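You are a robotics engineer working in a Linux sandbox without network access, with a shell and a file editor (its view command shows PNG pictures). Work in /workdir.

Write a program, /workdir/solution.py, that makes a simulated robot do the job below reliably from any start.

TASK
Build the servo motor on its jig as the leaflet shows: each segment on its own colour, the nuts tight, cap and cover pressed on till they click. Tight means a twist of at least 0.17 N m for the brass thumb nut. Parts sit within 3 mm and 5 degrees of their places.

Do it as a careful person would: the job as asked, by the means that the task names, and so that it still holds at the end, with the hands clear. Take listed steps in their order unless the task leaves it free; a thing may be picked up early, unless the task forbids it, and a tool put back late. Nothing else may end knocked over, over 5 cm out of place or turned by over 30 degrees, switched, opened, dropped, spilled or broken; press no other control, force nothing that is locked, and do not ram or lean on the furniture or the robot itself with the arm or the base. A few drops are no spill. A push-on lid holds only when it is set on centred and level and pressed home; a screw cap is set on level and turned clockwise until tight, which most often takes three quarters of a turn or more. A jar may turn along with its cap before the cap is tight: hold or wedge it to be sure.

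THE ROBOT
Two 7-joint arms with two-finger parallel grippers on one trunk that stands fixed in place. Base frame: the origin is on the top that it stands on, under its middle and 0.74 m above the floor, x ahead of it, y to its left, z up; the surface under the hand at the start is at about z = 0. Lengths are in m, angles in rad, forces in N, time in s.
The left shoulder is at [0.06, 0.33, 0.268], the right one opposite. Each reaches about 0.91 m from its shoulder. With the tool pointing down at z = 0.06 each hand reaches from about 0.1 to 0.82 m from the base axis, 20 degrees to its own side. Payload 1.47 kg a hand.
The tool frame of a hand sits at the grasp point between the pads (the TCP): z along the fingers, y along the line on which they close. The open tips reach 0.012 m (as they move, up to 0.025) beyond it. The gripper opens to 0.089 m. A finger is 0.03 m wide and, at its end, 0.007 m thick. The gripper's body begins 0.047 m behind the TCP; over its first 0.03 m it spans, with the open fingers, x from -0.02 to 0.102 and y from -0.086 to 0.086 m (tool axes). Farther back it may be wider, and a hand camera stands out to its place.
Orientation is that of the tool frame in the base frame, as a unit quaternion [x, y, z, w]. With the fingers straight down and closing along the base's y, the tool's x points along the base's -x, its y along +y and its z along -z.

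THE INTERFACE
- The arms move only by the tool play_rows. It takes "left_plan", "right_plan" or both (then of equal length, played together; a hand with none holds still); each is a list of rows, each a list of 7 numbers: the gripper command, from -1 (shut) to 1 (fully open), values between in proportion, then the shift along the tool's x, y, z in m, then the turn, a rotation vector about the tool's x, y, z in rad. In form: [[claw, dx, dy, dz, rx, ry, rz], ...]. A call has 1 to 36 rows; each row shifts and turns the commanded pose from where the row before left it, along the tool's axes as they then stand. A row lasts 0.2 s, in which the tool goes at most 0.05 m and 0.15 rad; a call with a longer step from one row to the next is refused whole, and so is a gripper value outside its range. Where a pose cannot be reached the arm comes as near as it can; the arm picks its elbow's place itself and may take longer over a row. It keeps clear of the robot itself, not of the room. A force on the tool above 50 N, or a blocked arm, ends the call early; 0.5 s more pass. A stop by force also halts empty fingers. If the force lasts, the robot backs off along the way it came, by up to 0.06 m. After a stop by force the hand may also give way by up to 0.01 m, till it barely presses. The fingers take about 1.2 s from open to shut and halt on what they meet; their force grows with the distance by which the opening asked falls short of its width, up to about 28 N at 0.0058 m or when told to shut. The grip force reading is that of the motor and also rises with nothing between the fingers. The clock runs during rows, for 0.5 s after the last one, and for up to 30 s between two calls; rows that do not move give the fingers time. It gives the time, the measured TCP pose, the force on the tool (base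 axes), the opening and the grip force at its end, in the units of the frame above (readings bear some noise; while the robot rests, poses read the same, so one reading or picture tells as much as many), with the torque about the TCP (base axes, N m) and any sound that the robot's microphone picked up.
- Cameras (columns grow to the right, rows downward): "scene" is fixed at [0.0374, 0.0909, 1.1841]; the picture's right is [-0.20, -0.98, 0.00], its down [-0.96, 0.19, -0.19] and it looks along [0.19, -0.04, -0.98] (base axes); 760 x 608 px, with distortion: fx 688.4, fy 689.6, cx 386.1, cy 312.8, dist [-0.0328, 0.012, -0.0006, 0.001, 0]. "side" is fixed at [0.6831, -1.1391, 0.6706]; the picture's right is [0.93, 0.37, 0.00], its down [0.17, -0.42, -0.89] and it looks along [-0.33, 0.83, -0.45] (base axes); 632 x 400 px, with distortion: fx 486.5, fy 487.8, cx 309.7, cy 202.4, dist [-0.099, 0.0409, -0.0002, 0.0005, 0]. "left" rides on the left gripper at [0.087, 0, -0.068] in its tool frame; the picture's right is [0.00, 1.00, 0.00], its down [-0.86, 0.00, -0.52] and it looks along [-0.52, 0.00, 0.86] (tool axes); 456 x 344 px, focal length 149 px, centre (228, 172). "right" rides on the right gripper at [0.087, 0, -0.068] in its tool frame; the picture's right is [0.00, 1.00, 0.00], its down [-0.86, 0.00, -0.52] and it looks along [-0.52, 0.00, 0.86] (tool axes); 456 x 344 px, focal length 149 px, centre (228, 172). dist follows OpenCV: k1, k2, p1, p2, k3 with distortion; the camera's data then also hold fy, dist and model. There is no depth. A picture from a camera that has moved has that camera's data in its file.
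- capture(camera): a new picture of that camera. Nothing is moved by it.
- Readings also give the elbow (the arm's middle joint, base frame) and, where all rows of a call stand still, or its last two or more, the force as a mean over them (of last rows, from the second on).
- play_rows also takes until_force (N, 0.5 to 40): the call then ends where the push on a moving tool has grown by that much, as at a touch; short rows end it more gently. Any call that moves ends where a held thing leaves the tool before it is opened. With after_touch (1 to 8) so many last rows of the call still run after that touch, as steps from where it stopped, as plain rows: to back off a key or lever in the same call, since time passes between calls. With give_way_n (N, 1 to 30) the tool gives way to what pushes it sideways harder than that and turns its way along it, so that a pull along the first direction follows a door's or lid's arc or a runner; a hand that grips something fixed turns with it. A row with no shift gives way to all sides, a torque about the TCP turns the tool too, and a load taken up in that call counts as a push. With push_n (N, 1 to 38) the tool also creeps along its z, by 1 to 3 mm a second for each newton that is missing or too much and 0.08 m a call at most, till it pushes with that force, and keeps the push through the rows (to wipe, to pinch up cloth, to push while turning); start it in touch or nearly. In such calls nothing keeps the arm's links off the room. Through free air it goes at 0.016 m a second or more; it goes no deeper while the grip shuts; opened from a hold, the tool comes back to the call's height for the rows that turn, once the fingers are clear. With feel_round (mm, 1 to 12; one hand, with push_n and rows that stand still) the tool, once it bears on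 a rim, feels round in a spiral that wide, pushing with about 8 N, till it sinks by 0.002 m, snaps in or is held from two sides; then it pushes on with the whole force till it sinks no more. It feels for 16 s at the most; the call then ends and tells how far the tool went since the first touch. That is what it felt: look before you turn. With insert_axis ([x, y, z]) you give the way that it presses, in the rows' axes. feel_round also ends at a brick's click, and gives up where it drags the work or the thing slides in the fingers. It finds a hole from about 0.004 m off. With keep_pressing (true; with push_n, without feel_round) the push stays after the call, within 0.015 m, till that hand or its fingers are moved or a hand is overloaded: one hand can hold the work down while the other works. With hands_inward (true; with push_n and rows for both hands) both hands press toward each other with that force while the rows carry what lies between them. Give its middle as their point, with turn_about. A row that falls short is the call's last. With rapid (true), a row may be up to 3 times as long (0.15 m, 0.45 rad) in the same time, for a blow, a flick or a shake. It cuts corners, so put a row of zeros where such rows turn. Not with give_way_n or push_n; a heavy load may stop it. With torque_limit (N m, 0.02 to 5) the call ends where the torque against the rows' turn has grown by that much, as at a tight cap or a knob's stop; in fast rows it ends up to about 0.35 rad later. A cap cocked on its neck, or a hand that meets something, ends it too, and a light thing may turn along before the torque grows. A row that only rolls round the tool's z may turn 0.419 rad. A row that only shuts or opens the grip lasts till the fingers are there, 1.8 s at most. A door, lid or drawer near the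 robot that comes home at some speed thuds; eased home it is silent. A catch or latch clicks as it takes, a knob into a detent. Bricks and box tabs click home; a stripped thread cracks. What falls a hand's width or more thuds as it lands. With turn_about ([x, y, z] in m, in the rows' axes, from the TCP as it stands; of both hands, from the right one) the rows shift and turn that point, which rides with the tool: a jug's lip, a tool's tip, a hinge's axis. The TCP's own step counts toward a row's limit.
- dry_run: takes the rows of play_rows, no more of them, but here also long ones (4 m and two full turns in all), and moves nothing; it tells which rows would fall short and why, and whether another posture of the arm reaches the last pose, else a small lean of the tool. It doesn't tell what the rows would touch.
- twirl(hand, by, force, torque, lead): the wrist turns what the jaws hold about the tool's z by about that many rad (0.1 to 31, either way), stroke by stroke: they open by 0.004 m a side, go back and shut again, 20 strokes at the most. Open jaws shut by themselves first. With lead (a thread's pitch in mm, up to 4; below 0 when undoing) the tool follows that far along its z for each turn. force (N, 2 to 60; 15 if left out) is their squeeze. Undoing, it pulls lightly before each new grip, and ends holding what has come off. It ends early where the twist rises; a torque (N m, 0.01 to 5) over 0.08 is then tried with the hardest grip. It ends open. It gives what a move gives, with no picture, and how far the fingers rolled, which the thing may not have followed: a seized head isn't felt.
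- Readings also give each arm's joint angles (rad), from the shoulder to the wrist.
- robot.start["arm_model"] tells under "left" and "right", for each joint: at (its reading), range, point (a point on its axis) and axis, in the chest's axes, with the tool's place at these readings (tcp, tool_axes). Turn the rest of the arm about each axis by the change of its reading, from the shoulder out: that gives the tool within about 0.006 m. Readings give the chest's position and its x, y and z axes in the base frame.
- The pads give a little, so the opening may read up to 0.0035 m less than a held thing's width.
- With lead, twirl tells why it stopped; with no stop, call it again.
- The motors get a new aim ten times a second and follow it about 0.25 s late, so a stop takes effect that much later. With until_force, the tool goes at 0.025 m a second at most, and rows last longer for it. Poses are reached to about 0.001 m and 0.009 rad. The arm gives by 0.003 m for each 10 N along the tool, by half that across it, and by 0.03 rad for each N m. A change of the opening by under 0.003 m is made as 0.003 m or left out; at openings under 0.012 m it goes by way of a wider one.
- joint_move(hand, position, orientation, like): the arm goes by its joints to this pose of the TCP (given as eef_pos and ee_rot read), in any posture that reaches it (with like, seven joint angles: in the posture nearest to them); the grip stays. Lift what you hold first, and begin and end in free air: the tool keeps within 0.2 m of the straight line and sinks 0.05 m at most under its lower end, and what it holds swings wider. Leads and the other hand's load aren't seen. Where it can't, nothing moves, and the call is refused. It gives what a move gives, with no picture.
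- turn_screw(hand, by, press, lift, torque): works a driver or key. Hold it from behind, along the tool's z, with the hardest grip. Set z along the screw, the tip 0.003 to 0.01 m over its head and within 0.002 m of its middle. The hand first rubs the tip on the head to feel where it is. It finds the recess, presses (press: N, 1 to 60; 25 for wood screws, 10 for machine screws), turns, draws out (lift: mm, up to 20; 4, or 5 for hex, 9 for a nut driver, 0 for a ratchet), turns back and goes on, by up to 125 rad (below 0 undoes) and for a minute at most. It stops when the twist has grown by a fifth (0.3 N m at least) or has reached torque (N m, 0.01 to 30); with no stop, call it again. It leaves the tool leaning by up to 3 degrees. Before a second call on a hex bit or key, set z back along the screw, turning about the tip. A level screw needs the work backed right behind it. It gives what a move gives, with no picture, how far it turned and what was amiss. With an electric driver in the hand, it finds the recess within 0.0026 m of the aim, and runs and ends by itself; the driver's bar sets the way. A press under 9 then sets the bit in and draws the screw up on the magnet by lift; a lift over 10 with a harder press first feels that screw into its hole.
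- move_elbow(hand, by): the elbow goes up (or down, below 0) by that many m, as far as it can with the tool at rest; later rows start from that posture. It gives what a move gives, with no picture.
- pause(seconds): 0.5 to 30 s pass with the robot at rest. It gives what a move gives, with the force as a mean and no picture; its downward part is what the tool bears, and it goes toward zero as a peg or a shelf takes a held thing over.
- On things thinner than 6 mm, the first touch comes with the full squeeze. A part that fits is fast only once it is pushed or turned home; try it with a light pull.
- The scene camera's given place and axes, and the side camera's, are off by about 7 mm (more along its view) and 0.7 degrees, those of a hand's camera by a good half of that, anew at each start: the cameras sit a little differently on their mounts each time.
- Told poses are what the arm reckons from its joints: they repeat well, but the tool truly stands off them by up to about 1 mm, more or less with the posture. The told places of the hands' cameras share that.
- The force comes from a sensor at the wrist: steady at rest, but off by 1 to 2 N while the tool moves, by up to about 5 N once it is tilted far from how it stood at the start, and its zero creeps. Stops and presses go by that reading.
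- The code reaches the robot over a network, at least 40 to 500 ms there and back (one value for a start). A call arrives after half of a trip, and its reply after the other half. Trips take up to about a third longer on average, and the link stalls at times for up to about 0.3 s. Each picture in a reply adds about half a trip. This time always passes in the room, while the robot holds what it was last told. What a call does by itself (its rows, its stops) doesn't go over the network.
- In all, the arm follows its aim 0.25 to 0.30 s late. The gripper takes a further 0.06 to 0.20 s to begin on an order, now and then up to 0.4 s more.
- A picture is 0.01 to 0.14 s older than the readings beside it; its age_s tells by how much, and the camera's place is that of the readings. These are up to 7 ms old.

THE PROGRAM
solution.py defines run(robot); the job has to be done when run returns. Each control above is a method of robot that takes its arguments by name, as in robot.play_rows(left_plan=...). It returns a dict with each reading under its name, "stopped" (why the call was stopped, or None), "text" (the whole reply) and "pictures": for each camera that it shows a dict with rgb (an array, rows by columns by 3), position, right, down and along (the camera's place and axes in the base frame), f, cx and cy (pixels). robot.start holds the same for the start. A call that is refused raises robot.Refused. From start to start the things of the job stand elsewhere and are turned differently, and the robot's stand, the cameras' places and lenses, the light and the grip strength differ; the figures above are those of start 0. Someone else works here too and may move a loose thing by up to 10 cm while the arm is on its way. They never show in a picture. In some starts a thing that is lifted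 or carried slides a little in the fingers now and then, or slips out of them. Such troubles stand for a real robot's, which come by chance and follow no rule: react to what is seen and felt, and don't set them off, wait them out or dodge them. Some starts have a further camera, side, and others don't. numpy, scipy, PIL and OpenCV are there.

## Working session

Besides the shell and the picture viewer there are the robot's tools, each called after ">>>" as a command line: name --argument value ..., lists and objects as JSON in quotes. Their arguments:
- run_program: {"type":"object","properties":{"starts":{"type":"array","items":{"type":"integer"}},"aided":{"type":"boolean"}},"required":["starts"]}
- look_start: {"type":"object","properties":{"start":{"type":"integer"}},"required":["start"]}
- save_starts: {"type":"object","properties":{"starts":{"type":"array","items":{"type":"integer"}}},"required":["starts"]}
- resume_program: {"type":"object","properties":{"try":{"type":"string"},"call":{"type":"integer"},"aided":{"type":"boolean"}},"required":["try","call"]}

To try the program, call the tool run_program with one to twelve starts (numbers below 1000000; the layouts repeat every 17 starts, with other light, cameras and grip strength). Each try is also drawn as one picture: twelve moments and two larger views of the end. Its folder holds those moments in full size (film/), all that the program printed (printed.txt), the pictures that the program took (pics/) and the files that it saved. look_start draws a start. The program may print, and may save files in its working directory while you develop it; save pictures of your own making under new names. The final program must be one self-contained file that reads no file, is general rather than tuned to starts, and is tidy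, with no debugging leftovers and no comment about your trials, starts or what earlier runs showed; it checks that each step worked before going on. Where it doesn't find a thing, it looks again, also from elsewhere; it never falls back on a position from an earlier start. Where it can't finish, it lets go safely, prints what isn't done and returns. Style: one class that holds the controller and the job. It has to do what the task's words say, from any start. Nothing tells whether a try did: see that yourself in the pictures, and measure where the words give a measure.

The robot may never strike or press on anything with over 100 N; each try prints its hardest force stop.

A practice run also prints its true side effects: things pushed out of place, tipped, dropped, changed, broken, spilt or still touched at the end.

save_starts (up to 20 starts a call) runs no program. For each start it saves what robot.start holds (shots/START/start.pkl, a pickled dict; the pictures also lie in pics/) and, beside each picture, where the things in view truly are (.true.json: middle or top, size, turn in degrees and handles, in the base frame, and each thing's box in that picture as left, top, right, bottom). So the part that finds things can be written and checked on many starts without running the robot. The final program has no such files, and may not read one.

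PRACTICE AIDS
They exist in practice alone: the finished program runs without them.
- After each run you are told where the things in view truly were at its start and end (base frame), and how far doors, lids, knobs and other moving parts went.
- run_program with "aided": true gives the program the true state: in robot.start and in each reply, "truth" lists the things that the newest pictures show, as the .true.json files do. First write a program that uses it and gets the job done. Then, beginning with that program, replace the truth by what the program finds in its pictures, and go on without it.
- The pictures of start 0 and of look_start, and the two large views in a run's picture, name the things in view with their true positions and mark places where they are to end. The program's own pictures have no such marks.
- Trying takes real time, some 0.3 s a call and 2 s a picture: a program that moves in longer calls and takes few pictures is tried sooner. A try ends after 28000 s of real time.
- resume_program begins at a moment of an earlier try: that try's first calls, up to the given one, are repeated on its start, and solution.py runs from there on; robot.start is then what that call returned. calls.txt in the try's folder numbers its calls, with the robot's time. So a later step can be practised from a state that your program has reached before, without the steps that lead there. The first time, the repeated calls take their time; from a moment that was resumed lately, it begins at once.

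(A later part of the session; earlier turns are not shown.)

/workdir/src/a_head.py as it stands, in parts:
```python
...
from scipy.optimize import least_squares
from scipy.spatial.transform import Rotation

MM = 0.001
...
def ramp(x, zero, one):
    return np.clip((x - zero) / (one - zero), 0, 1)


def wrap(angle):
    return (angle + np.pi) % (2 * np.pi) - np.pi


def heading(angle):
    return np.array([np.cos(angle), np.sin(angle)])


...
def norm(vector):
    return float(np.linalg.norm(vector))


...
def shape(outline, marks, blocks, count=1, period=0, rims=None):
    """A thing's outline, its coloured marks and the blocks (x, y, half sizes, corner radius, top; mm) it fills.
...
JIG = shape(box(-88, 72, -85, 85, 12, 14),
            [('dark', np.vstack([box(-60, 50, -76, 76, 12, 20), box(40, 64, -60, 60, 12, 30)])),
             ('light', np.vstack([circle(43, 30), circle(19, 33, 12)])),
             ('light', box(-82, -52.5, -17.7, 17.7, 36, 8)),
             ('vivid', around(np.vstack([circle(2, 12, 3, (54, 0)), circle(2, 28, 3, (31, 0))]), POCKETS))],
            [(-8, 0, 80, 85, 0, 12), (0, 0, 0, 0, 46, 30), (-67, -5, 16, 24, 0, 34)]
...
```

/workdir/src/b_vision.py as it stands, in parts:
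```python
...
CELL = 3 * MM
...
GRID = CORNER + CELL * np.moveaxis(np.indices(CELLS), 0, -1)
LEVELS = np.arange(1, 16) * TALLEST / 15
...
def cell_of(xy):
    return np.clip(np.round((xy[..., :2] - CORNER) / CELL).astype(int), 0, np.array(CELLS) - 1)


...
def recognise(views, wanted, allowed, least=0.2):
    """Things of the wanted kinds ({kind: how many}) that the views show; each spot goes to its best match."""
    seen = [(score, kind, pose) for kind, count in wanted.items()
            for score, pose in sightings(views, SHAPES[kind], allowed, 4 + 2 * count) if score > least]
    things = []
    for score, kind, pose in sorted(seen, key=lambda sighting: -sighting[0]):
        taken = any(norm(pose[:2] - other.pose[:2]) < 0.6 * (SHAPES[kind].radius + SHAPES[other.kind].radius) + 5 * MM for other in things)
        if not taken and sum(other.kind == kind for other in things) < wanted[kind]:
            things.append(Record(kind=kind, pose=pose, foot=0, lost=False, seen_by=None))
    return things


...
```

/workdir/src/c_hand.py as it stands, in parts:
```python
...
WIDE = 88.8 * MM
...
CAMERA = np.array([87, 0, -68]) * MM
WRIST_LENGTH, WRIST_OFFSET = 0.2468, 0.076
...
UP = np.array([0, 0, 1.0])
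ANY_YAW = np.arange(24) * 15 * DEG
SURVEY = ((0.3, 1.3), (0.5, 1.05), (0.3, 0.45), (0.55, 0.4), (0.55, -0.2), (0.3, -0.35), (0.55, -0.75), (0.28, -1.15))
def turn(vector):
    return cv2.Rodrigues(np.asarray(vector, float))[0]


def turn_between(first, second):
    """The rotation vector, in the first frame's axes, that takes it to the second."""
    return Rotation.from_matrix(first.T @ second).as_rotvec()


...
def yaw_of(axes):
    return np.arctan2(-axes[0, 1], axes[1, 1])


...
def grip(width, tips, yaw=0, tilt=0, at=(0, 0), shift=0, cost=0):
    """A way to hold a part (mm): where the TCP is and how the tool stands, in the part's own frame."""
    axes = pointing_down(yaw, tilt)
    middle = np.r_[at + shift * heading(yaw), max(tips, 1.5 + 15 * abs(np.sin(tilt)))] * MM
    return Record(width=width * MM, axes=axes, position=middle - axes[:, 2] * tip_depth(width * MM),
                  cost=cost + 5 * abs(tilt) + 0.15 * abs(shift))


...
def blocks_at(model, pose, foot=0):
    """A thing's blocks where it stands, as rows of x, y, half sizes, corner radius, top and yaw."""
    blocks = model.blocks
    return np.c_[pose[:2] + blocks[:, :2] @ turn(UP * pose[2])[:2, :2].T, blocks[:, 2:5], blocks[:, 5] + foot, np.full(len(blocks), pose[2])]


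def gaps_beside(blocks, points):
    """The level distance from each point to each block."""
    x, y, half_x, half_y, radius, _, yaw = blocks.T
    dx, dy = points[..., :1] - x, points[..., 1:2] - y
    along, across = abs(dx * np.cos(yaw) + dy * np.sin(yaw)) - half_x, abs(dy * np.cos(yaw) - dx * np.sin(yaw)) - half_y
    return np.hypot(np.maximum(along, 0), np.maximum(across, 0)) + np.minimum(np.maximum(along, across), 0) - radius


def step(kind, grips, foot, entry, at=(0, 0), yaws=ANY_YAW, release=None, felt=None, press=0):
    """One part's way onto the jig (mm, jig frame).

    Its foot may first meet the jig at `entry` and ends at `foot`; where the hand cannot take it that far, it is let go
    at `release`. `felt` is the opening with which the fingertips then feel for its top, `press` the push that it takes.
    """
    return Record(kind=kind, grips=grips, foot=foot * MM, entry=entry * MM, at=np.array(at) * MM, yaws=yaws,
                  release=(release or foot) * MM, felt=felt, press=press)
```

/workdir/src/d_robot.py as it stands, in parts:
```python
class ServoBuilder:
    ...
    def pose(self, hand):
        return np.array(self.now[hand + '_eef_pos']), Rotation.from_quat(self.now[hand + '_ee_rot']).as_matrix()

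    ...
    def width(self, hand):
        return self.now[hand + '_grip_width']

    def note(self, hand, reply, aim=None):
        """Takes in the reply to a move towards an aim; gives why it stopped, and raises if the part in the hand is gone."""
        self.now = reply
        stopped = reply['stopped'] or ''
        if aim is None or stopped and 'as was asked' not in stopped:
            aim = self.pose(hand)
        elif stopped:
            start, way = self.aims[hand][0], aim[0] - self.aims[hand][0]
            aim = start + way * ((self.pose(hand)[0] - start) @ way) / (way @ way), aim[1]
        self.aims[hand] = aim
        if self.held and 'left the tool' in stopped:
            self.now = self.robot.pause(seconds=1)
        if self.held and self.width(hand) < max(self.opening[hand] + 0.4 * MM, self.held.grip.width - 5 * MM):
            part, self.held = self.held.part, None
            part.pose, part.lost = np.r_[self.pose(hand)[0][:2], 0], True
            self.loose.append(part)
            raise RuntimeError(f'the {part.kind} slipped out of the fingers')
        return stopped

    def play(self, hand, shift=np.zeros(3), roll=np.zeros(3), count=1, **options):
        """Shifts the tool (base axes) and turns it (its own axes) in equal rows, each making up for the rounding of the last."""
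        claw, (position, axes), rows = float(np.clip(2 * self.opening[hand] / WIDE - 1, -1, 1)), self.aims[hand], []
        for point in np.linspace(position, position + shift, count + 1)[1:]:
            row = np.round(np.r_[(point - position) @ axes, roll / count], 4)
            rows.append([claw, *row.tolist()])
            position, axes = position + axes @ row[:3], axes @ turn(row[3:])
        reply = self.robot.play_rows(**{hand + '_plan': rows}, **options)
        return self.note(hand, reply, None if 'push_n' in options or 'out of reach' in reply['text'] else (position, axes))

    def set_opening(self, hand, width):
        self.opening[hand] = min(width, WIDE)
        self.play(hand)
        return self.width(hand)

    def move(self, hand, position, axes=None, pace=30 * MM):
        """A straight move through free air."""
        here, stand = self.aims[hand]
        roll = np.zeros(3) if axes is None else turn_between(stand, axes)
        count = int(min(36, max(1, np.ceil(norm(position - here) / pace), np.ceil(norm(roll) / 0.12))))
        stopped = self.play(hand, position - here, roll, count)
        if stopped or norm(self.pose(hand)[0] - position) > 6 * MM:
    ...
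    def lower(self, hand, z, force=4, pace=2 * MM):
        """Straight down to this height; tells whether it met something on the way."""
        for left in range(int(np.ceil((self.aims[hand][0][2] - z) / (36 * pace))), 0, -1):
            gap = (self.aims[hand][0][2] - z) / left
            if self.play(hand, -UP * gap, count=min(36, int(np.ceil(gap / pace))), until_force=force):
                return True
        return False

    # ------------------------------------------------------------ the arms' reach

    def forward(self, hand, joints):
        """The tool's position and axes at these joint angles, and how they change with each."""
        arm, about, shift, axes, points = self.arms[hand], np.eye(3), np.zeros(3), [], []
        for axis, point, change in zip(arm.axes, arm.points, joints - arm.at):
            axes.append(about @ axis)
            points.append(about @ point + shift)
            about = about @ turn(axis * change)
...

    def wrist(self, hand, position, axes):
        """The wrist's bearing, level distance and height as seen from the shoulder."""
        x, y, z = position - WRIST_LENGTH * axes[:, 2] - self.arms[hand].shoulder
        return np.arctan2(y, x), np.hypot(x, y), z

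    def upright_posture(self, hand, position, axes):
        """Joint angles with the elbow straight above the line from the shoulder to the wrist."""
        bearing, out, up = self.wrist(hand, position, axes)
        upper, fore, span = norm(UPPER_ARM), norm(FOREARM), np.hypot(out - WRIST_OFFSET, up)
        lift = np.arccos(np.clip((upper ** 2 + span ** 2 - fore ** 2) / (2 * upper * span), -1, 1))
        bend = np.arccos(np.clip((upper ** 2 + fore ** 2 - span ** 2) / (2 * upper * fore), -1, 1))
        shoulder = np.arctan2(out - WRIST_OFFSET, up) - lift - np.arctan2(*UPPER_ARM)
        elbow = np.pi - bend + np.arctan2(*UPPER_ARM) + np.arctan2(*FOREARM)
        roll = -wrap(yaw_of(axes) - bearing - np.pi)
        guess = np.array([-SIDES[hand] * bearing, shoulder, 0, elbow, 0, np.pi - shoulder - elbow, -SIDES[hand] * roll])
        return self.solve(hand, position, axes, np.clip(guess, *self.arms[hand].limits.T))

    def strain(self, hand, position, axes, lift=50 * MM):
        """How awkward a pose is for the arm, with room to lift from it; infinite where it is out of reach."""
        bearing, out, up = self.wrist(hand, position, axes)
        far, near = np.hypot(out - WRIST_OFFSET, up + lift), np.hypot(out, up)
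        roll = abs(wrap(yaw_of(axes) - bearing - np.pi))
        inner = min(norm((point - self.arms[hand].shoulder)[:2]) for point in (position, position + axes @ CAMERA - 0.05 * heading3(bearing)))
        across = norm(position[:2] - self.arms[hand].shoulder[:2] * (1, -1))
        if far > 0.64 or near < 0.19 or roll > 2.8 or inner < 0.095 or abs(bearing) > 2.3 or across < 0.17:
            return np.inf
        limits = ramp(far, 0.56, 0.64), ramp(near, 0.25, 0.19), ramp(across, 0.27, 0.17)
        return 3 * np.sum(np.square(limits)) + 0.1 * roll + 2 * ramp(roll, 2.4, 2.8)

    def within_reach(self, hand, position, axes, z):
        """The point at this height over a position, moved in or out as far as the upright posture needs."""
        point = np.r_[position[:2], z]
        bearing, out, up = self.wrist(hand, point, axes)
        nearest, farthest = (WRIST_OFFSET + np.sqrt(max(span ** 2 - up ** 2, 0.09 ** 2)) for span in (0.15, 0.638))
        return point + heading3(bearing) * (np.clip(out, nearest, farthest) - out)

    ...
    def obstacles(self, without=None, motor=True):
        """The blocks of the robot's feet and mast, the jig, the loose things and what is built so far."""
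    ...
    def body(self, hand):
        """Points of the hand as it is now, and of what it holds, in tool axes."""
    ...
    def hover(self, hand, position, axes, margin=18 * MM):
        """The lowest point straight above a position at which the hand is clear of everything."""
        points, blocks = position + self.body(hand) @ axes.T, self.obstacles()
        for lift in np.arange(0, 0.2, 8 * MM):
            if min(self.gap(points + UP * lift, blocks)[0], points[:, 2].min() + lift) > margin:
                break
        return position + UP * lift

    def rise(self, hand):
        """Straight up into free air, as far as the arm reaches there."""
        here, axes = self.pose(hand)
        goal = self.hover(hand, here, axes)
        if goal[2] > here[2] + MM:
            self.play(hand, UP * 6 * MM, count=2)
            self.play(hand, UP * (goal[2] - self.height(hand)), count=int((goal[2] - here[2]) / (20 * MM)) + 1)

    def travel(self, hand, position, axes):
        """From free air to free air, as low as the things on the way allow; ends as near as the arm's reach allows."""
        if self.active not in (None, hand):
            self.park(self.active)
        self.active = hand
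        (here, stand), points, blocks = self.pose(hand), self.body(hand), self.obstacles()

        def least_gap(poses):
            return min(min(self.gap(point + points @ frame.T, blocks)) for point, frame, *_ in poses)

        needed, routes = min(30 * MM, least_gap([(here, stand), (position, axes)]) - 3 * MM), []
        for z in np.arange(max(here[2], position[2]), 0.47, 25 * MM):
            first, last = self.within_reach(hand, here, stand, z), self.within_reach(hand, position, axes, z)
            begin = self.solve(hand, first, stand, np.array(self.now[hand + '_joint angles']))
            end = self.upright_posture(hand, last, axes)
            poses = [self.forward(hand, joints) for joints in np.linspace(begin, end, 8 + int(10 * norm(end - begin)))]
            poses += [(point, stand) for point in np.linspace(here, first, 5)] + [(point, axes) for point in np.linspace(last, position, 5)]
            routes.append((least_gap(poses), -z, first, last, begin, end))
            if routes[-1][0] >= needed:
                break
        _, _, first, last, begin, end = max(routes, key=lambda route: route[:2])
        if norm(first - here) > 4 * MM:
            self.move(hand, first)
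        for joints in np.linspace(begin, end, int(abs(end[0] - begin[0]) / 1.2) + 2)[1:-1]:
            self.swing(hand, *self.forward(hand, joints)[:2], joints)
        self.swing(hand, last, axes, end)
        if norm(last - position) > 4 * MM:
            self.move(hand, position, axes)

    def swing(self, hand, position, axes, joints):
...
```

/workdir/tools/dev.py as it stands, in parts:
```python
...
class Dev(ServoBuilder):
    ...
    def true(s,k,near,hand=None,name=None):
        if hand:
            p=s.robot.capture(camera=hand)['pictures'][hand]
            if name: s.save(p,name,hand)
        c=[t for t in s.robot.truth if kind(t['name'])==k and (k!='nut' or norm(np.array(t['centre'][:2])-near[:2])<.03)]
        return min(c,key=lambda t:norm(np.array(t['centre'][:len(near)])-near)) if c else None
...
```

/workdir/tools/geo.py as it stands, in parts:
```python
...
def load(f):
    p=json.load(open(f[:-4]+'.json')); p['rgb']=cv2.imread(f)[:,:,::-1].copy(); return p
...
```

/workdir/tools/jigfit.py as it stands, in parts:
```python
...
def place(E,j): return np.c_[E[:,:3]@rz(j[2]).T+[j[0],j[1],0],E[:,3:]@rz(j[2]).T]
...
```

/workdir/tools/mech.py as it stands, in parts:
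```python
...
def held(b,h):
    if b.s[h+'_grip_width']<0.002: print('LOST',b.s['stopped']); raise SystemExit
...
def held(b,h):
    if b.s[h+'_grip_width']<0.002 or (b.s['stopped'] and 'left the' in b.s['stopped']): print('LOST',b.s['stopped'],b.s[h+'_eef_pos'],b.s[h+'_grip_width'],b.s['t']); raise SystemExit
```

```bash
cd /workdir && cat tools/tile.py tools/brief.py; ls runs | tail -12; ls runs/034_start1 | grep -E 'grasp|lifted' | grep png | tr '\n' ' '; ls runs/035_start3 | grep -E 'lifted' | grep png | tr '\n' ' '; ls runs/035_start3/ | grep -v -E 'png|json|pkl'; python3 -c "
import json;j=json.load(open('shots/0/pics/000_scene.true.json'));j=j['things'] if isinstance(j,dict) else j
for t in j: print({k:v for k,v in t.items() if k in('name','size','foot_top_z')})"
```

```text
import sys,cv2,numpy as np
# tile.py out scale cols x0 y0 x1 y1 files...
o,s,c=sys.argv[1],float(sys.argv[2]),int(sys.argv[3]);x0,y0,x1,y1=map(int,sys.argv[4:8])
ims=[]
for f in sys.argv[8:]:
    im=cv2.resize(cv2.imread(f)[y0:y1,x0:x1],None,fx=s,fy=s,interpolation=cv2.INTER_CUBIC); cv2.putText(im,f.split('/')[-1][:-4],(4,16),0,.55,(255,255,0),1); ims.append(im)
while len(ims)%c: ims.append(0*ims[0])
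cv2.imwrite(o,np.vstack([np.hstack(ims[i:i+c]) for i in range(0,len(ims),c)]))
import sys,re
for d in sys.argv[1:]:
    o='== '+d
    for l in open(d+'/log.txt'):
        if not l.startswith('##'): continue
        l=l[3:].strip()
        if 'STEP' in l: o+='\n'+l[10:].replace(' call ','@').replace(' segment','S')+':'
        elif l.startswith('inspect'):
            e=[float(x) for x in re.search(r'err \[(.*)\]',l)[1].split()]
            if max(map(abs,e))>1.6: o+=' insp'+str(e)
        elif l.startswith(('lifted','over','grasp')):
            e=[float(x) for x in re.search(r'\[(.*)\]',l)[1].split()]
            if max(map(abs,e))>1.6 or not l.endswith(('tilt 0','tilt 1','tilt 2')): o+=' '+l.split()[0]+str(e)+l.split('tilt')[1]
        elif l.startswith(('caught','felt','pressed')): o+=' '+l[0]+l.split()[-1]
        elif l.startswith('done'):
            e=[float(x) for x in re.search(r'\[(.*)\]',l)[1].split()]
            o+=' ok' if max(map(abs,e))<2.1 and l.endswith(('dz 0 tilt 0','dz 0 tilt 1','dz 1 tilt 0')) else ' done'+l[l.index('['):]
        elif l.startswith(('take','jig')): pass
        else: o+=' <'+l[:70]+'>'
    print(re.sub(r'\n([\w@]+): ok(?=\n|$)',r' \1',o))
032_start1
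033_start1
034_start1
035_start2
035_start3
036_start1
037_start1
038_start0
039_start2
039_start4
039_start5
039_start6
0081_lifted_bearing.png 0111_lifted_green_segment.png 0134_lifted_red_segment.png 0162_lifted_yellow_segment.png 0185_lifted_green_segment.png 0207_lifted_red_segment.png 0229_lifted_yellow_segment.png 0251_lifted_ring.png 0272_lifted_rotor.png 0293_lifted_housing.png 0321_lifted_bearing.png 0353_lifted_shield.png 0377_lifted_nut.png 0400_lifted_nut.png 0420_lifted_nut.png 0445_lifted_nut.png 0542_lifted_seal.png 0082_lifted_bearing.png 0113_lifted_rotor.png 0134_lifted_housing.png 0164_lifted_bearing.png 0194_lifted_shield.png 0219_lifted_seal.png 0246_lifted_spacer.png 0267_lifted_pulley.png 0290_lifted_cover.png 0324_lifted_cover.png 0357_lifted_cover.png 0390_lifted_cover.png calls.txt
film
heights.npy
job_used.py
log.txt
pics
printed.txt
solution.py
{'name': 'motor bearing', 'size': [0.032, 0.032, 0.01], 'foot_top_z': [0.0, 0.01]}
{'name': 'motor bearing', 'size': [0.032, 0.032, 0.01], 'foot_top_z': [0.0, 0.01]}
{'name': 'yellow stator segment', 'size': [0.018, 0.04, 0.051], 'foot_top_z': [0.0, 0.051]}
{'name': 'green stator segment', 'size': [0.018, 0.04, 0.051], 'foot_top_z': [0.0, 0.051]}
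{'name': 'red stator segment', 'size': [0.018, 0.04, 0.051], 'foot_top_z': [0.0, 0.051]}
{'name': 'yellow stator segment', 'size': [0.018, 0.04, 0.051], 'foot_top_z': [0.0, 0.051]}
{'name': 'green stator segment', 'size': [0.018, 0.04, 0.051], 'foot_top_z': [0.0, 0.051]}
{'name': 'red stator segment', 'size': [0.018, 0.04, 0.051], 'foot_top_z': [0.0, 0.051]}
{'name': 'orange bus ring', 'size': [0.08, 0.08, 0.01], 'foot_top_z': [0.0, 0.01]}
{'name': 'blue stator housing', 'size': [0.092, 0.092, 0.068], 'foot_top_z': [0.0, 0.068]}
{'name': 'servo rotor', 'size': [0.042, 0.042, 0.139], 'foot_top_z': [0.0, 0.139]}
{'name': 'front shield', 'size': [0.111, 0.109, 0.027], 'foot_top_z': [0.0, 0.027]}
{'name': 'brown lip seal', 'size': [0.026, 0.026, 0.01], 'foot_top_z': [0.0, 0.01]}
{'name': 'black shaft spacer', 'size': [0.018, 0.018, 0.01], 'foot_top_z': [0.0, 0.01]}
{'name': 'toothed pulley', 'size': [0.035, 0.035, 0.022], 'foot_top_z': [0.0, 0.022]}
{'name': 'brass thumb nut', 'size': [0.024, 0.024, 0.014], 'foot_top_z': [0.0, 0.014]}
```

```bash
cd /workdir && ls runs/039_start2 | grep -E 'grasp' | grep png | tr '\n' ' '; python3 tools/tile.py /tmp/m.png 3 5 168 110 288 230 runs/034_start1/{0081_lifted_bearing,0111_lifted_green_segment,0251_lifted_ring,0272_lifted_rotor,0293_lifted_housing,0353_lifted_shield,0377_lifted_nut,0542_lifted_seal}.png runs/035_start3/{0246_lifted_spacer,0267_lifted_pulley,0290_lifted_cover}.png; ls runs/034_start1/pics | wc -l; grep -n -E 'left the tool|slipped' runs/03[4-9]*/log.txt | cut -c1-170
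```

```text
0082_grasp_bearing.png 0112_grasp_yellow_segment.png 0133_grasp_green_segment.png 0154_grasp_red_segment.png 0175_grasp_yellow_segment.png 0196_grasp_green_segment.png 0218_grasp_red_segment.png 0240_grasp_ring.png 0293_grasp_ring.png 0320_grasp_rotor.png 0344_grasp_housing.png 0374_grasp_bearing.png 0403_grasp_shield.png 0427_grasp_nut.png 0448_grasp_nut.png 0468_grasp_nut.png 0487_grasp_nut.png 306
runs/034_start1/log.txt:661:549 t=1497 play_ r [341.1 154.1 146.5] y=-121 w=25.8 F=[-0.1, -1.1, 1.6] {'push_n': 6, 'feel_round': 3}  row 3: the held thing left the tool t
runs/034_start1/log.txt:662:## seal: the seal slipped out of the fingers
runs/035_start2/log.txt:260:220 t=404 play_ r [ 305.4 -499.5   31.8] y=150 w=25.2 F=[-0.2, 0.1, 0.8]   [444] row 2: the held thing left the tool head pan, tilt: [-0.168, 
runs/035_start3/log.txt:255:216 t=405 play_ r [ 193.3 -124.8   31. ] y=-60 w=25.6 F=[-0.2, -0.5, -0.4]   [392] row 1: the held thing left the tool
runs/039_start2/log.txt:301:245 t=385 joint l [ 338.8 -100.9  280.6] y=120 w=49.0 F=[0.1, -0.8, 0.4]  [1.0, 0.1, 0.0, 1.7, -0.0, 1.3, -0.0] [318] stopped: the held thing 
runs/039_start2/log.txt:303:## ring: the ring slipped out of the fingers
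runs/039_start2/log.txt:557:450 t=736 play_ r [ 452.2 -339.8   55.1] y=165 w=0.0 F=[-0.6, -0.1, 1.3]   [593] row 2: the held thing left the tool
runs/039_start2/log.txt:559:## nut: the nut slipped out of the fingers
runs/039_start4/log.txt:490:390 t=707 joint r [ 455.8 -181.1  165.2] y=-155 w=0.0 F=[0.9, 0.7, -0.3]  [0.2, -0.1, 0.2, 2.3, 0.0, 0.9, -0.1] [624] stopped: the held thing 
runs/039_start4/log.txt:492:## nut: the nut slipped out of the fingers
runs/039_start5/log.txt:582:468 t=804 joint l [529.5  90.6 367.3] y=-179 w=0.0 F=[6.9, 10.1, 1.7]  [0.5, 0.2, 0.0, 1.4, -0.0, 1.5, 0.5] [639] stopped: the held thing left
runs/039_start5/log.txt:583:## nut: the left arm was stopped: stopped (left hand): the held thing left the tool; the commanded pose is now the measured one
runs/039_start6/log.txt:92:86 t=153 joint l [340.5 -49.7 288.3] y=166 w=0.0 F=[0.0, 0.0, -0.2]  [0.4, -0.0, 0.6, 1.9, 0.0, 1.3, 0.7] [152] stopped: the held thing left th
runs/039_start6/log.txt:94:## bearing: the bearing slipped out of the fingers
runs/039_start6/log.txt:96:88 t=155 play_ l [340.5 -49.6 288.2] y=166 w=0.0 F=[0.1, 0.3, -0.2]   [153] row 1: the held thing left the tool
runs/039_start6/log.txt:97:## bearing: the left hand did not get where it should: stopped in row 1 (left hand): the held thing left the tool; the commanded pose is now th
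```

View /tmp/m.png

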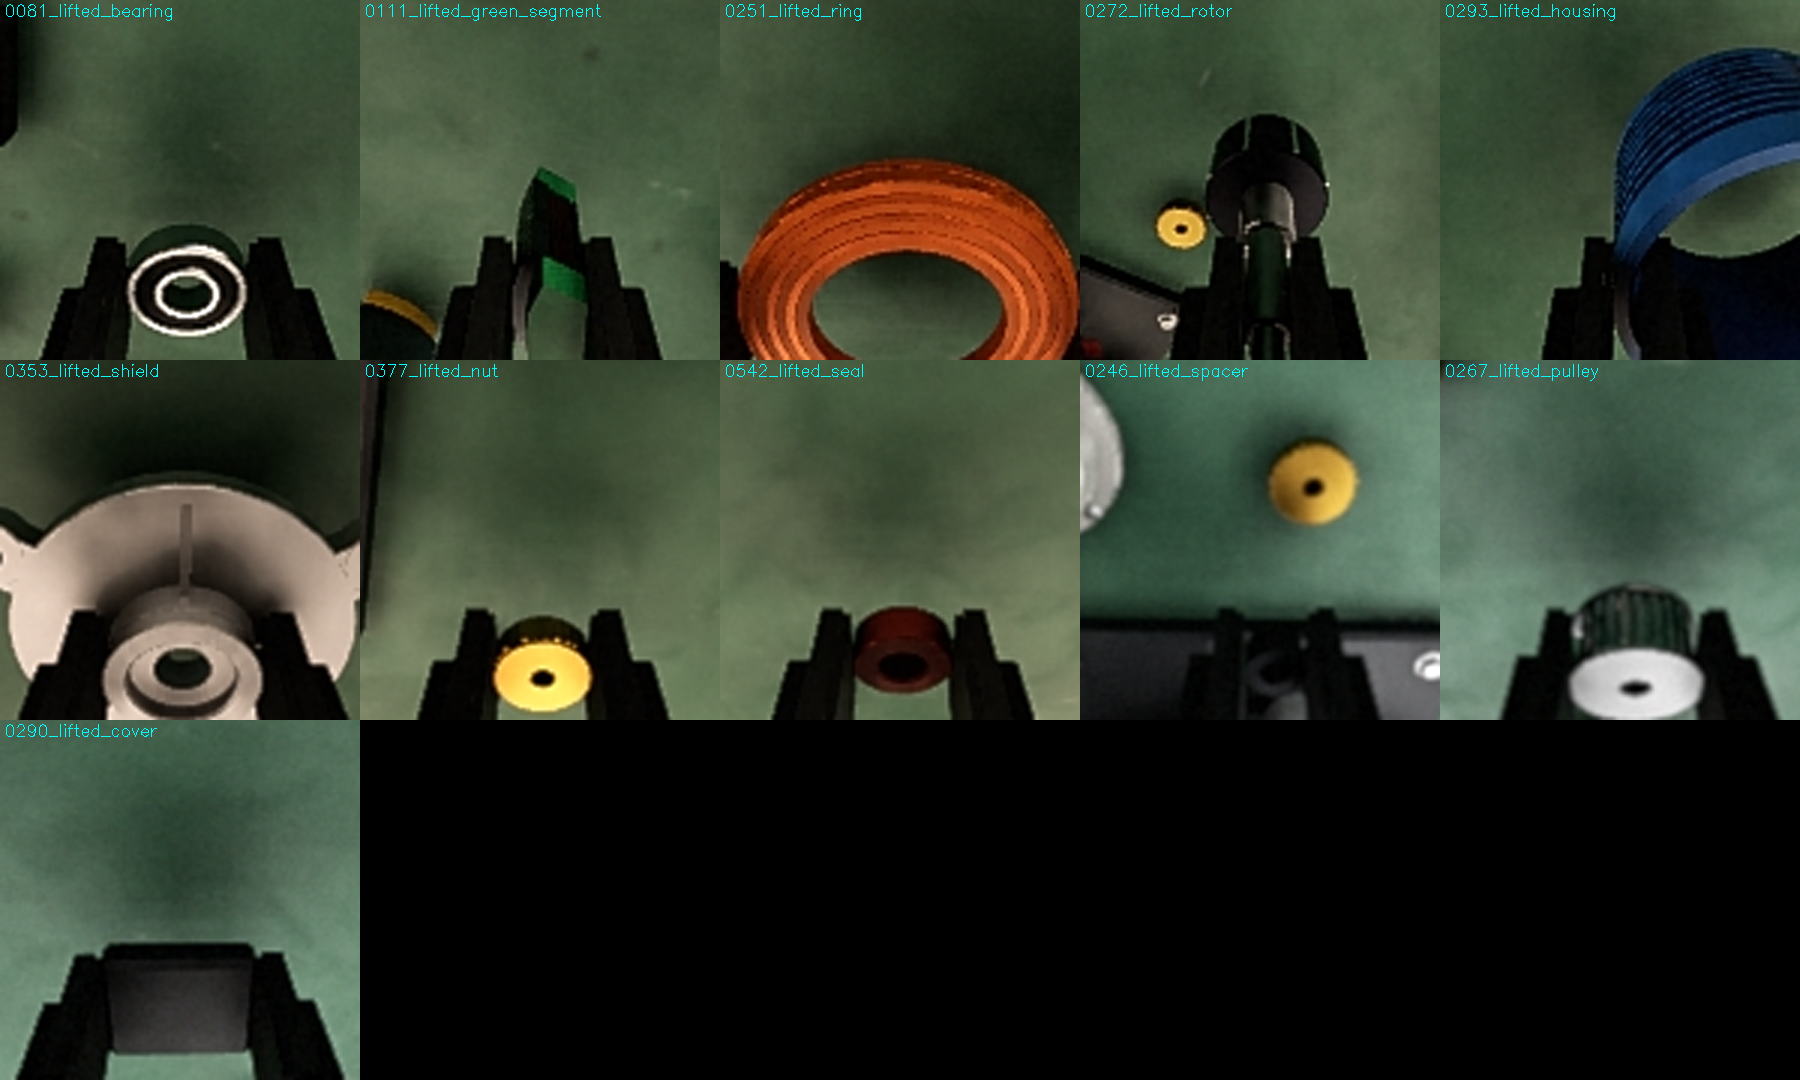

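```bash
cd /workdir && cp -r src src_v1
python3 - <<'E'
import re
p='/workdir/src/d_robot.py'; s=open(p).read()
a=s.index("    def note(self"); b=s.index("    # ------------------------------------------------------------ the arms' reach")
s=s[:a]+'''    def note(self, hand, reply, aim=None):
        """Takes in the reply to a move towards an aim; gives why it stopped, and raises if the part in the hand is gone."""
        self.now = reply
        stopped = reply['stopped'] or ''
        if aim is None or stopped and TOUCHED not in stopped:
            aim = self.pose(hand)
        elif stopped:
            start, way = self.aims[hand][0], aim[0] - self.aims[hand][0]
            aim = start + way * ((self.pose(hand)[0] - start) @ way) / (way @ way), aim[1]
        self.aims[hand] = aim
        if LOOSENED in stopped:
            self.now = self.robot.pause(seconds=1.5)
        if self.held and self.width(hand) < max(self.opening[hand] + 0.4 * MM, self.held.grip.width - 5 * MM):
            held, self.held = self.held, None
            position, axes = self.pose(hand)
            held.part.pose = np.r_[(position - axes @ held.grip.axes.T @ held.grip.position)[:2], 0]
            held.part.lost = held.part.dropped = True
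            self.loose.append(held.part)
            raise RuntimeError(f'the {held.part.kind} slipped out of the fingers')
        return stopped

    def follow(self, hand, poses, **options):
        """Takes the tool through poses, one to a row; each row makes up for the rounding of the last."""
        claw, (position, axes), rows = float(np.clip(2 * self.opening[hand] / WIDE - 1, -1, 1)), self.aims[hand], []
        for point, frame in poses:
            row = np.round(np.r_[(point - position) @ axes, turn_between(axes, frame)], 4)
            rows.append([claw, *row.tolist()])
            position, axes = position + axes @ row[:3], axes @ turn(row[3:])
        reply = self.robot.play_rows(**{hand + '_plan': rows}, **options)
        return self.note(hand, reply, None if 'push_n' in options or 'out of reach' in reply['text'] else (position, axes))

    def glide(self, hand, position, axes=None, pace=30 * MM, **options):
        """A straight move at so much a row; gives why it stopped, if it did."""
        goal = self.aims[hand][1] if axes is None else axes
        for _ in range(8):
            here, stand = self.aims[hand]
            roll = turn_between(stand, goal)
            count = int(max(1, np.ceil(norm(position - here) / pace), np.ceil(norm(roll) / 0.12)))
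            shares = np.arange(1, min(count, MOST_ROWS) + 1) / count
            stopped = self.follow(hand, [(here + share * (position - here), stand @ turn(share * roll)) for share in shares], **options)
            if LOOSENED not in stopped and (stopped or count <= MOST_ROWS):
                break
        return stopped

    def set_opening(self, hand, width):
        self.opening[hand] = min(width, WIDE)
        self.glide(hand, *self.aims[hand])
        return self.width(hand)

    def move(self, hand, position, axes=None):
        """A straight move through free air; tells whether the arm reached its end."""
        stopped = self.glide(hand, position, axes)
        if stopped:
            raise RuntimeError(f'the {hand} arm was stopped: {stopped}')
        return norm(self.pose(hand)[0] - position) < 4 * MM

    def lower(self, hand, z, force=4, pace=2 * MM):
        """Straight down to this height; tells whether it met something on the way."""
        here = self.aims[hand][0]
        return z < here[2] - 0.2 * MM and bool(self.glide(hand, np.r_[here[:2], z], pace=pace, until_force=force))

'''+s[b:]
a=s.index("    def wrist(self"); b=s.index("    def upright_posture")
s=s[:a]+'''    def wrist(self, hand, position, axes):
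        """The wrist's bearing, level distance and height as seen from the shoulder, for one position or an array of them."""
        x, y, z = np.moveaxis(position - WRIST_LENGTH * axes[:, 2] - self.arms[hand].shoulder, -1, 0)
        return np.arctan2(y, x), np.hypot(x, y), z

'''+s[b:]
a=s.index("        inner = min(norm("); b=s.index("    def within_reach")
s=s[:a]+'''        shoulder, xy = self.arms[hand].shoulder[:2], position[..., :2]
        camera = xy + (axes @ CAMERA)[:2] - 0.05 * np.moveaxis(heading(bearing), 0, -1)
        inner = np.minimum(*(np.linalg.norm(point - shoulder, axis=-1) for point in (xy, camera)))
        across = np.linalg.norm(xy - shoulder * (1, -1), axis=-1)
        beyond = (far > 0.64) | (near < 0.19) | (roll > 2.8) | (inner < 0.095) | (abs(bearing) > 2.3) | (across < 0.17)
        limits = ramp(far, 0.56, 0.64), ramp(near, 0.25, 0.19), ramp(across, 0.27, 0.17)
        return np.where(beyond, np.inf, 3 * np.sum(np.square(limits), 0) + 0.1 * roll + 2 * ramp(roll, 2.4, 2.8))[()]

'''+s[b:]
a=s.index("    def rise(self"); b=s.index("    def travel(self")
s=s[:a]+'''    def rise(self, hand, z=None):
        """Straight up, gently at first: to this height or into free air, as far as the arm reaches there."""
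        here, axes = self.aims[hand]
        z = self.hover(hand, here, axes)[2] if z is None else z
        if z > here[2] + MM:
            self.glide(hand, np.r_[here[:2], min(z, here[2] + 7 * MM)], pace=3.5 * MM)
        if z > here[2] + 8 * MM:
            self.glide(hand, np.r_[here[:2], z], pace=20 * MM)

'''+s[b:]
s=s.replace('''        if norm(last - position) > 4 * MM:
            self.move(hand, position, axes)
''','''        if norm(last - position) > 0.5 * MM:
            self.move(hand, position, axes)
''')
s=s.replace('''        if stopped:
            raise RuntimeError(f'the {hand} arm was stopped: {stopped}')

    def polar_pose''','''        if stopped and LOOSENED not in stopped:
            raise RuntimeError(f'the {hand} arm was stopped: {stopped}')

    def route(self, hand, position, axes):
        """Poses, a row apart, that take the held part to above a pose: low over the mat, round the other things, up beside the jig."""
        (here, stand), blocks, points = self.aims[hand], self.obstacles(), self.body(hand) @ axes.T
        gaps = gaps_beside(blocks, GRID[::2, ::2])
        ground = np.maximum(((gaps < 13 * MM) * blocks[:, 5]).max(2), ((self.room[::2, ::2] < 25 * MM) * LEVELS).max(2))

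        def clear_height(places, angle):
            turned = points @ turn(UP * angle).T
            cells = cell_of(places[..., None, :2] + turned[:, :2]) // 2
            return (ground[cells[..., 0], cells[..., 1]] - turned[:, 2]).max(-1) + CARRY_GAP

        ends = np.array([np.r_[here[:2], wrap(yaw_of(stand) - yaw_of(axes))], np.r_[position[:2], 0]])
        first, last = cell_of(np.array([ends.min(0) - 0.16, ends.max(0) + 0.16])) // 4 * 4
        places = GRID[first[0]:last[0] + 1:4, first[1]:last[1] + 1:4]
        crowding = ramp(gaps.min(2)[tuple(np.moveaxis(cell_of(places) // 2, -1, 0))], 80 * MM, 20 * MM)
        heights = np.dstack([clear_height(places, angle) for angle in ANY_YAW])
        strains = np.dstack([self.strain(hand, np.dstack([places, heights[..., k]]), turn(UP * angle) @ axes, 0) for k, angle in enumerate(ANY_YAW)])
        costs = 1 + crowding[..., None] + (heights - heights.min()) / (12 * MM) + np.minimum(strains, 500)
        steps = np.array([4 * CELL, 4 * CELL, ANY_YAW[1]])
        nodes = np.round((ends - np.r_[places[0, 0], 0]) / steps).astype(int) % costs.shape
        path = cheapest_path(costs, *nodes) * steps + np.r_[places[0, 0], 0]
        path = np.vstack([ends[0], path, ends[1]])
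        path[::-1, 2] = np.unwrap(path[::-1, 2])
        for _ in range(4):
            path[1:-1] = (path[:-2] + 2 * path[1:-1] + path[2:]) / 4
        z = maximum_filter(np.array([clear_height(place, place[2]) for place in path]), 5, mode='nearest')
        z[-1] = max(z[-1], position[2])
        on_jig = gaps_beside(blocks_at(JIG, self.jig[hand])[:1], path)[:, 0] < 30 * MM
        z = np.maximum(z, on_jig * z[on_jig].max(initial=0))
        path = np.vstack([np.r_[ends[0, :2], path[0, 2], here[2]], np.c_[path, z]])
        rows = np.r_[0, np.linalg.norm(np.diff(path, axis=0) / (22 * MM, 22 * MM, 0.13, 35 * MM), axis=1).cumsum()]
        marks = np.linspace(0, rows[-1], int(rows[-1]) + 2)[1:]
        path = np.transpose([np.interp(marks, rows, column) for column in path.T])
        return [(np.array([x, y, z]), turn(UP * angle) @ axes) for x, y, angle, z in path]

    def carry(self, position, axes):
        """Takes the held part to the free air above a pose."""
        hand = self.held.hand
        self.rise(hand)
        for _ in range(4):
            poses = self.route(hand, position, axes)
            for begin in range(0, len(poses), MOST_ROWS):
                stopped = self.follow(hand, poses[begin:begin + MOST_ROWS])
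                if stopped and LOOSENED not in stopped:
                    raise RuntimeError(f'the {hand} arm was stopped: {stopped}')
                if norm(self.aims[hand][0] - poses[begin:begin + MOST_ROWS][-1][0]) > 3 * MM:
                    break
            if norm(self.aims[hand][0][:2] - position[:2]) < 10 * MM:
                self.move(hand, np.r_[position[:2], self.aims[hand][0][2]], axes)
                return
        raise RuntimeError(f'the {hand} arm cannot carry the {self.held.part.kind} there')

    def polar_pose''')
open(p,'w').write(s)

p='/workdir/src/c_hand.py'; s=open(p).read()
s=s.replace("ANY_YAW = ","MOST_ROWS = 36\nCARRY_GAP = 11 * MM\nTOUCHED, LOOSENED = 'as was asked', 'left the tool'\nANY_YAW = ",1)
a=s.index("def step(kind")
s=s[:a]+'''def cheapest_path(costs, start, goal):
    """The cells from start to goal through a grid of costs over x, y and yaw, the last of which goes round."""
    index, links = np.arange(costs.size).reshape(costs.shape), []
    for move in itertools.product((0, 1), (-1, 0, 1), (-1, 0, 1)):
        if move > (0, 0, 0):
            inner = np.s_[move[0]:, max(move[1], 0):costs.shape[1] + min(move[1], 0)]
            ends = index[inner].ravel(), np.roll(index, move, (0, 1, 2))[inner].ravel()
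            links.append((norm(move) * (costs.flat[ends[0]] + costs.flat[ends[1]]), *ends))
    weights, *ends = np.hstack(links)
    graph = csr_matrix((weights, np.array(ends, int)), (costs.size, costs.size))
    onward = dijkstra(graph, directed=False, indices=index[tuple(goal)], return_predecessors=True)[1]
    path = [index[tuple(start)]]
    while onward[path[-1]] >= 0:
        path.append(onward[path[-1]])
    return np.transpose(np.unravel_index(path, costs.shape))


def step(kind, grips, touches, foot, entry, at=(0, 0), yaws=ANY_YAW, release=None, clicks=False):
    """One part's way onto the jig (mm, jig frame).

    Its foot may first meet the jig at `entry` and ends at `foot`; where the hand cannot take it that far, it is let go
    at `release`. `touches` are the ways to set the fingertips on its top once it is there.
    """
    return Record(kind=kind, grips=grips, touches=touches, foot=foot * MM, entry=entry * MM, at=np.array(at) * MM, yaws=yaws,
                  release=(release or foot) * MM, clicks=clicks)
'''
open(p,'w').write(s)
p='/workdir/src/a_head.py'; s=open(p).read()
s=s.replace("from scipy.spatial.t","from scipy.sparse import csr_matrix\nfrom scipy.sparse.csgraph import dijkstra\nfrom scipy.spatial.t")
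open(p,'w').write(s)
p='/workdir/src/b_vision.py'; s=open(p).read()
s=s.replace("lost=False, seen_by=None","lost=False, dropped=False, seen_by=None")
open(p,'w').write(s)
E
grep -n -A22 'STEP nut' runs/034_start1/log.txt | cut -c1-200 | head -30; grep -n -E 'twirl' runs/034_start1/log.txt | cut -c1-260 | tail -14; tail -5 runs/034_start1/printed.txt | cut -c1-400
```

```text
448:## ==== STEP nut call 365
449-366 t=597 play_ r [339.1 149.8 222.8] y=-120 w=44.5 F=[-0.5, 0.1, -0.6]   
450-367 t=599 joint r [199.1 -11.5 223.5] y=-165 w=44.5 F=[-0.5, 0.3, -0.4]  [1.1, -0.4, 0.0, 2.5, 0.0, 1.1, 0.9] 
451-368 t=601 play_ r [199.  -11.5  68.6] y=-165 w=44.5 F=[-0.5, 0.1, -0.2]   
452-369 capture right
453-## inspect nut right shift [2.3 1.6] err [ 0.3 -0.4]  0
454-## take nut right cost 0.1 gripcost 0.0 seat [393.2 149.9 199.7]
455-370 t=602 play_ r [198.9 -11.6  68.9] y=-165 w=33.4 F=[-0.5, 0.0, -0.1]   
456-371 t=604 joint r [284.6  12.3  68.6] y=-165 w=33.4 F=[-0.6, 0.1, -0.1]  [1.0, 0.1, 0.0, 2.5, 0.0, 0.6, 0.7] 
457-372 t=606 play_ r [285.3  12.2  62. ] y=-165 w=33.4 F=[-0.6, 0.2, -0.2]   
458-373 t=608 play_ r [285.4  12.4  30. ] y=-165 w=33.4 F=[-0.4, 0.2, -0.1] {'until_force': 6}  
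459-374 t=609 play_ r [285.3  12.3  29.9] y=-165 w=23.9 F=[-0.5, 0.1, 0.1]   
460-375 t=610 play_ r [285.   13.   35.7] y=-165 w=23.9 F=[-0.4, 0.1, -0.8]   
461-376 t=611 play_ r [285.4  12.6  54.1] y=-165 w=23.9 F=[-0.6, 0.2, -0.8]   
462-377 capture right
463-## lifted nut inhand err [-0.6  0.5  0.2] tilt 0
464-378 t=613 play_ r [285.4  11.9 223.5] y=-165 w=23.9 F=[-0.6, 0.1, -0.7]   
465-379 t=615 joint r [393.7 150.4 223.2] y=-160 w=23.9 F=[-0.3, -0.4, -0.8]  [1.0, 0.4, -0.0, 1.5, 0.0, 1.2, 0.6] 
466-380 t=616 play_ r [393.2 149.9 173.5] y=-160 w=23.9 F=[-0.8, 0.6, 0.0]   
467-381 t=617 play_ r [393.4 150.  150.7] y=-160 w=23.9 F=[-0.4, 0.1, -0.4] {'until_force': 6}  
468-382 capture right
469-## over nut inhand err [  6.3 100.  120.8] tilt 0
470-383 t=620 play_ r [393.7 150.2 141.4] y=-160 w=23.9 F=[-0.6, 0.1, 0.3] {'until_force': 4}  row 7: TOUCH
--
477:## ==== STEP nut call 388
478-389 t=736 play_ r [393.  149.6 220.2] y=-146 w=36.1 F=[-0.1, 0.4, -0.3]   
479-390 t=737 joint r [166.2 112.3 220.1] y=-105 w=36.1 F=[-0.2, 0.5, 0.0]  [1.2, -0.0, 0.2, 2.1, 0.0, 1.1, 0.0] 
480-391 t=739 play_ r [167.3 112.8  69.1] y=-105 w=36.1 F=[-0.3, 0.1, 0.3]   
481-392 capture right
482-## inspect nut right shift [ 3.3 -1.9] err [-201.2   44.6]  0
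472:385 t=732 twirl r [394.3 150.3 137.9] y=-146 w=36.1 F=[-0.1, 0.1, 0.0] {'by': 10.023, 'torque': 0.07}   fingers rolled: 10.018 strokes: 5
526:427 t=845 twirl r [312.7 197.  139.2] y=66 w=35.7 F=[-0.1, 0.0, -0.2] {'by': 28, 'torque': 0.07}   fingers rolled: 19.548 strokes: 7
527:428 t=883 twirl r [312.6 196.5 138.7] y=121 w=35.7 F=[-0.1, -0.1, -0.1] {'by': 8.452000000000002, 'torque': 0.07}   fingers rolled: 8.447 strokes: 4
556:451 t=991 twirl l [312.6 103.2 138.6] y=-61 w=35.7 F=[0.3, 0.0, -0.2] {'by': 28, 'torque': 0.07}   fingers rolled: 18.151 strokes: 7
557:452 t=1041 twirl l [312.8 102.8 137.3] y=94 w=35.7 F=[0.0, -0.2, -0.3] {'by': 9.849, 'torque': 0.07}   fingers rolled: 9.844 strokes: 5
567:461 t=1096 twirl l [393.9 150.3 136. ] y=-169 w=35.7 F=[0.1, -0.3, 0.0] {'by': 25, 'torque': 0.07}  the twist at the wrist rose to the torque asked for fingers rolled: 9.826 strokes: 6
575:469 t=1146 twirl l [313.2 196.5 136.3] y=12 w=36.5 F=[-0.4, -0.3, -0.2] {'by': 25, 'torque': 0.07}  the twist at the wrist rose to the torque asked for fingers rolled: 9.023 strokes: 5
583:477 t=1205 twirl l [312.9 103.4 136.5] y=130 w=36.9 F=[0.1, -0.5, -0.2] {'by': 25, 'torque': 0.07}  the twist at the wrist rose to the torque asked for fingers rolled: 9.198 strokes: 6
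591:485 t=1272 twirl l [394.4 149.7 133.3] y=162 w=35.7 F=[-0.5, -0.5, -0.1] {'by': 12, 'torque': 0.22}  the twist at the wrist rose to the torque asked for fingers rolled: 7.086 strokes: 7
599:493 t=1326 twirl l [313.2 196.4 134.5] y=111 w=35.7 F=[-0.4, -0.4, -0.6] {'by': 12, 'torque': 0.22}  the twist at the wrist rose to the torque asked for fingers rolled: 6.528 strokes: 6
607:501 t=1372 twirl l [313.  103.6 134.5] y=-128 w=35.7 F=[-0.5, -1.2, -0.5] {'by': 12, 'torque': 0.22}  the twist at the wrist rose to the torque asked for fingers rolled: 3.543 strokes: 5
615:509 t=1393 twirl l [393.9 150.3 135.3] y=160 w=35.7 F=[-0.7, -1.2, -0.5] {'by': 6, 'torque': 0.22}  the twist at the wrist rose to the torque asked for fingers rolled: 0.017 strokes: 2
623:517 t=1427 twirl l [313.1 196.7 135.3] y=116 w=35.7 F=[-0.8, -0.9, -0.9] {'by': 6, 'torque': 0.22}  the twist at the wrist rose to the torque asked for fingers rolled: 3.368 strokes: 4
631:525 t=1449 twirl l [313.9 103.9 135.3] y=52 w=35.7 F=[-1.1, -1.4, -0.6] {'by': 6, 'torque': 0.22}  the twist at the wrist rose to the torque asked for fingers rolled: 0.262 strokes: 2
  File "/workdir/job.py", line 1078, in do
    raise RuntimeError(f'the {job.kind} could not be fitted')
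RuntimeError: the seal could not be fitted

built 15 calls 706 sim 1714.9 real 1606
```

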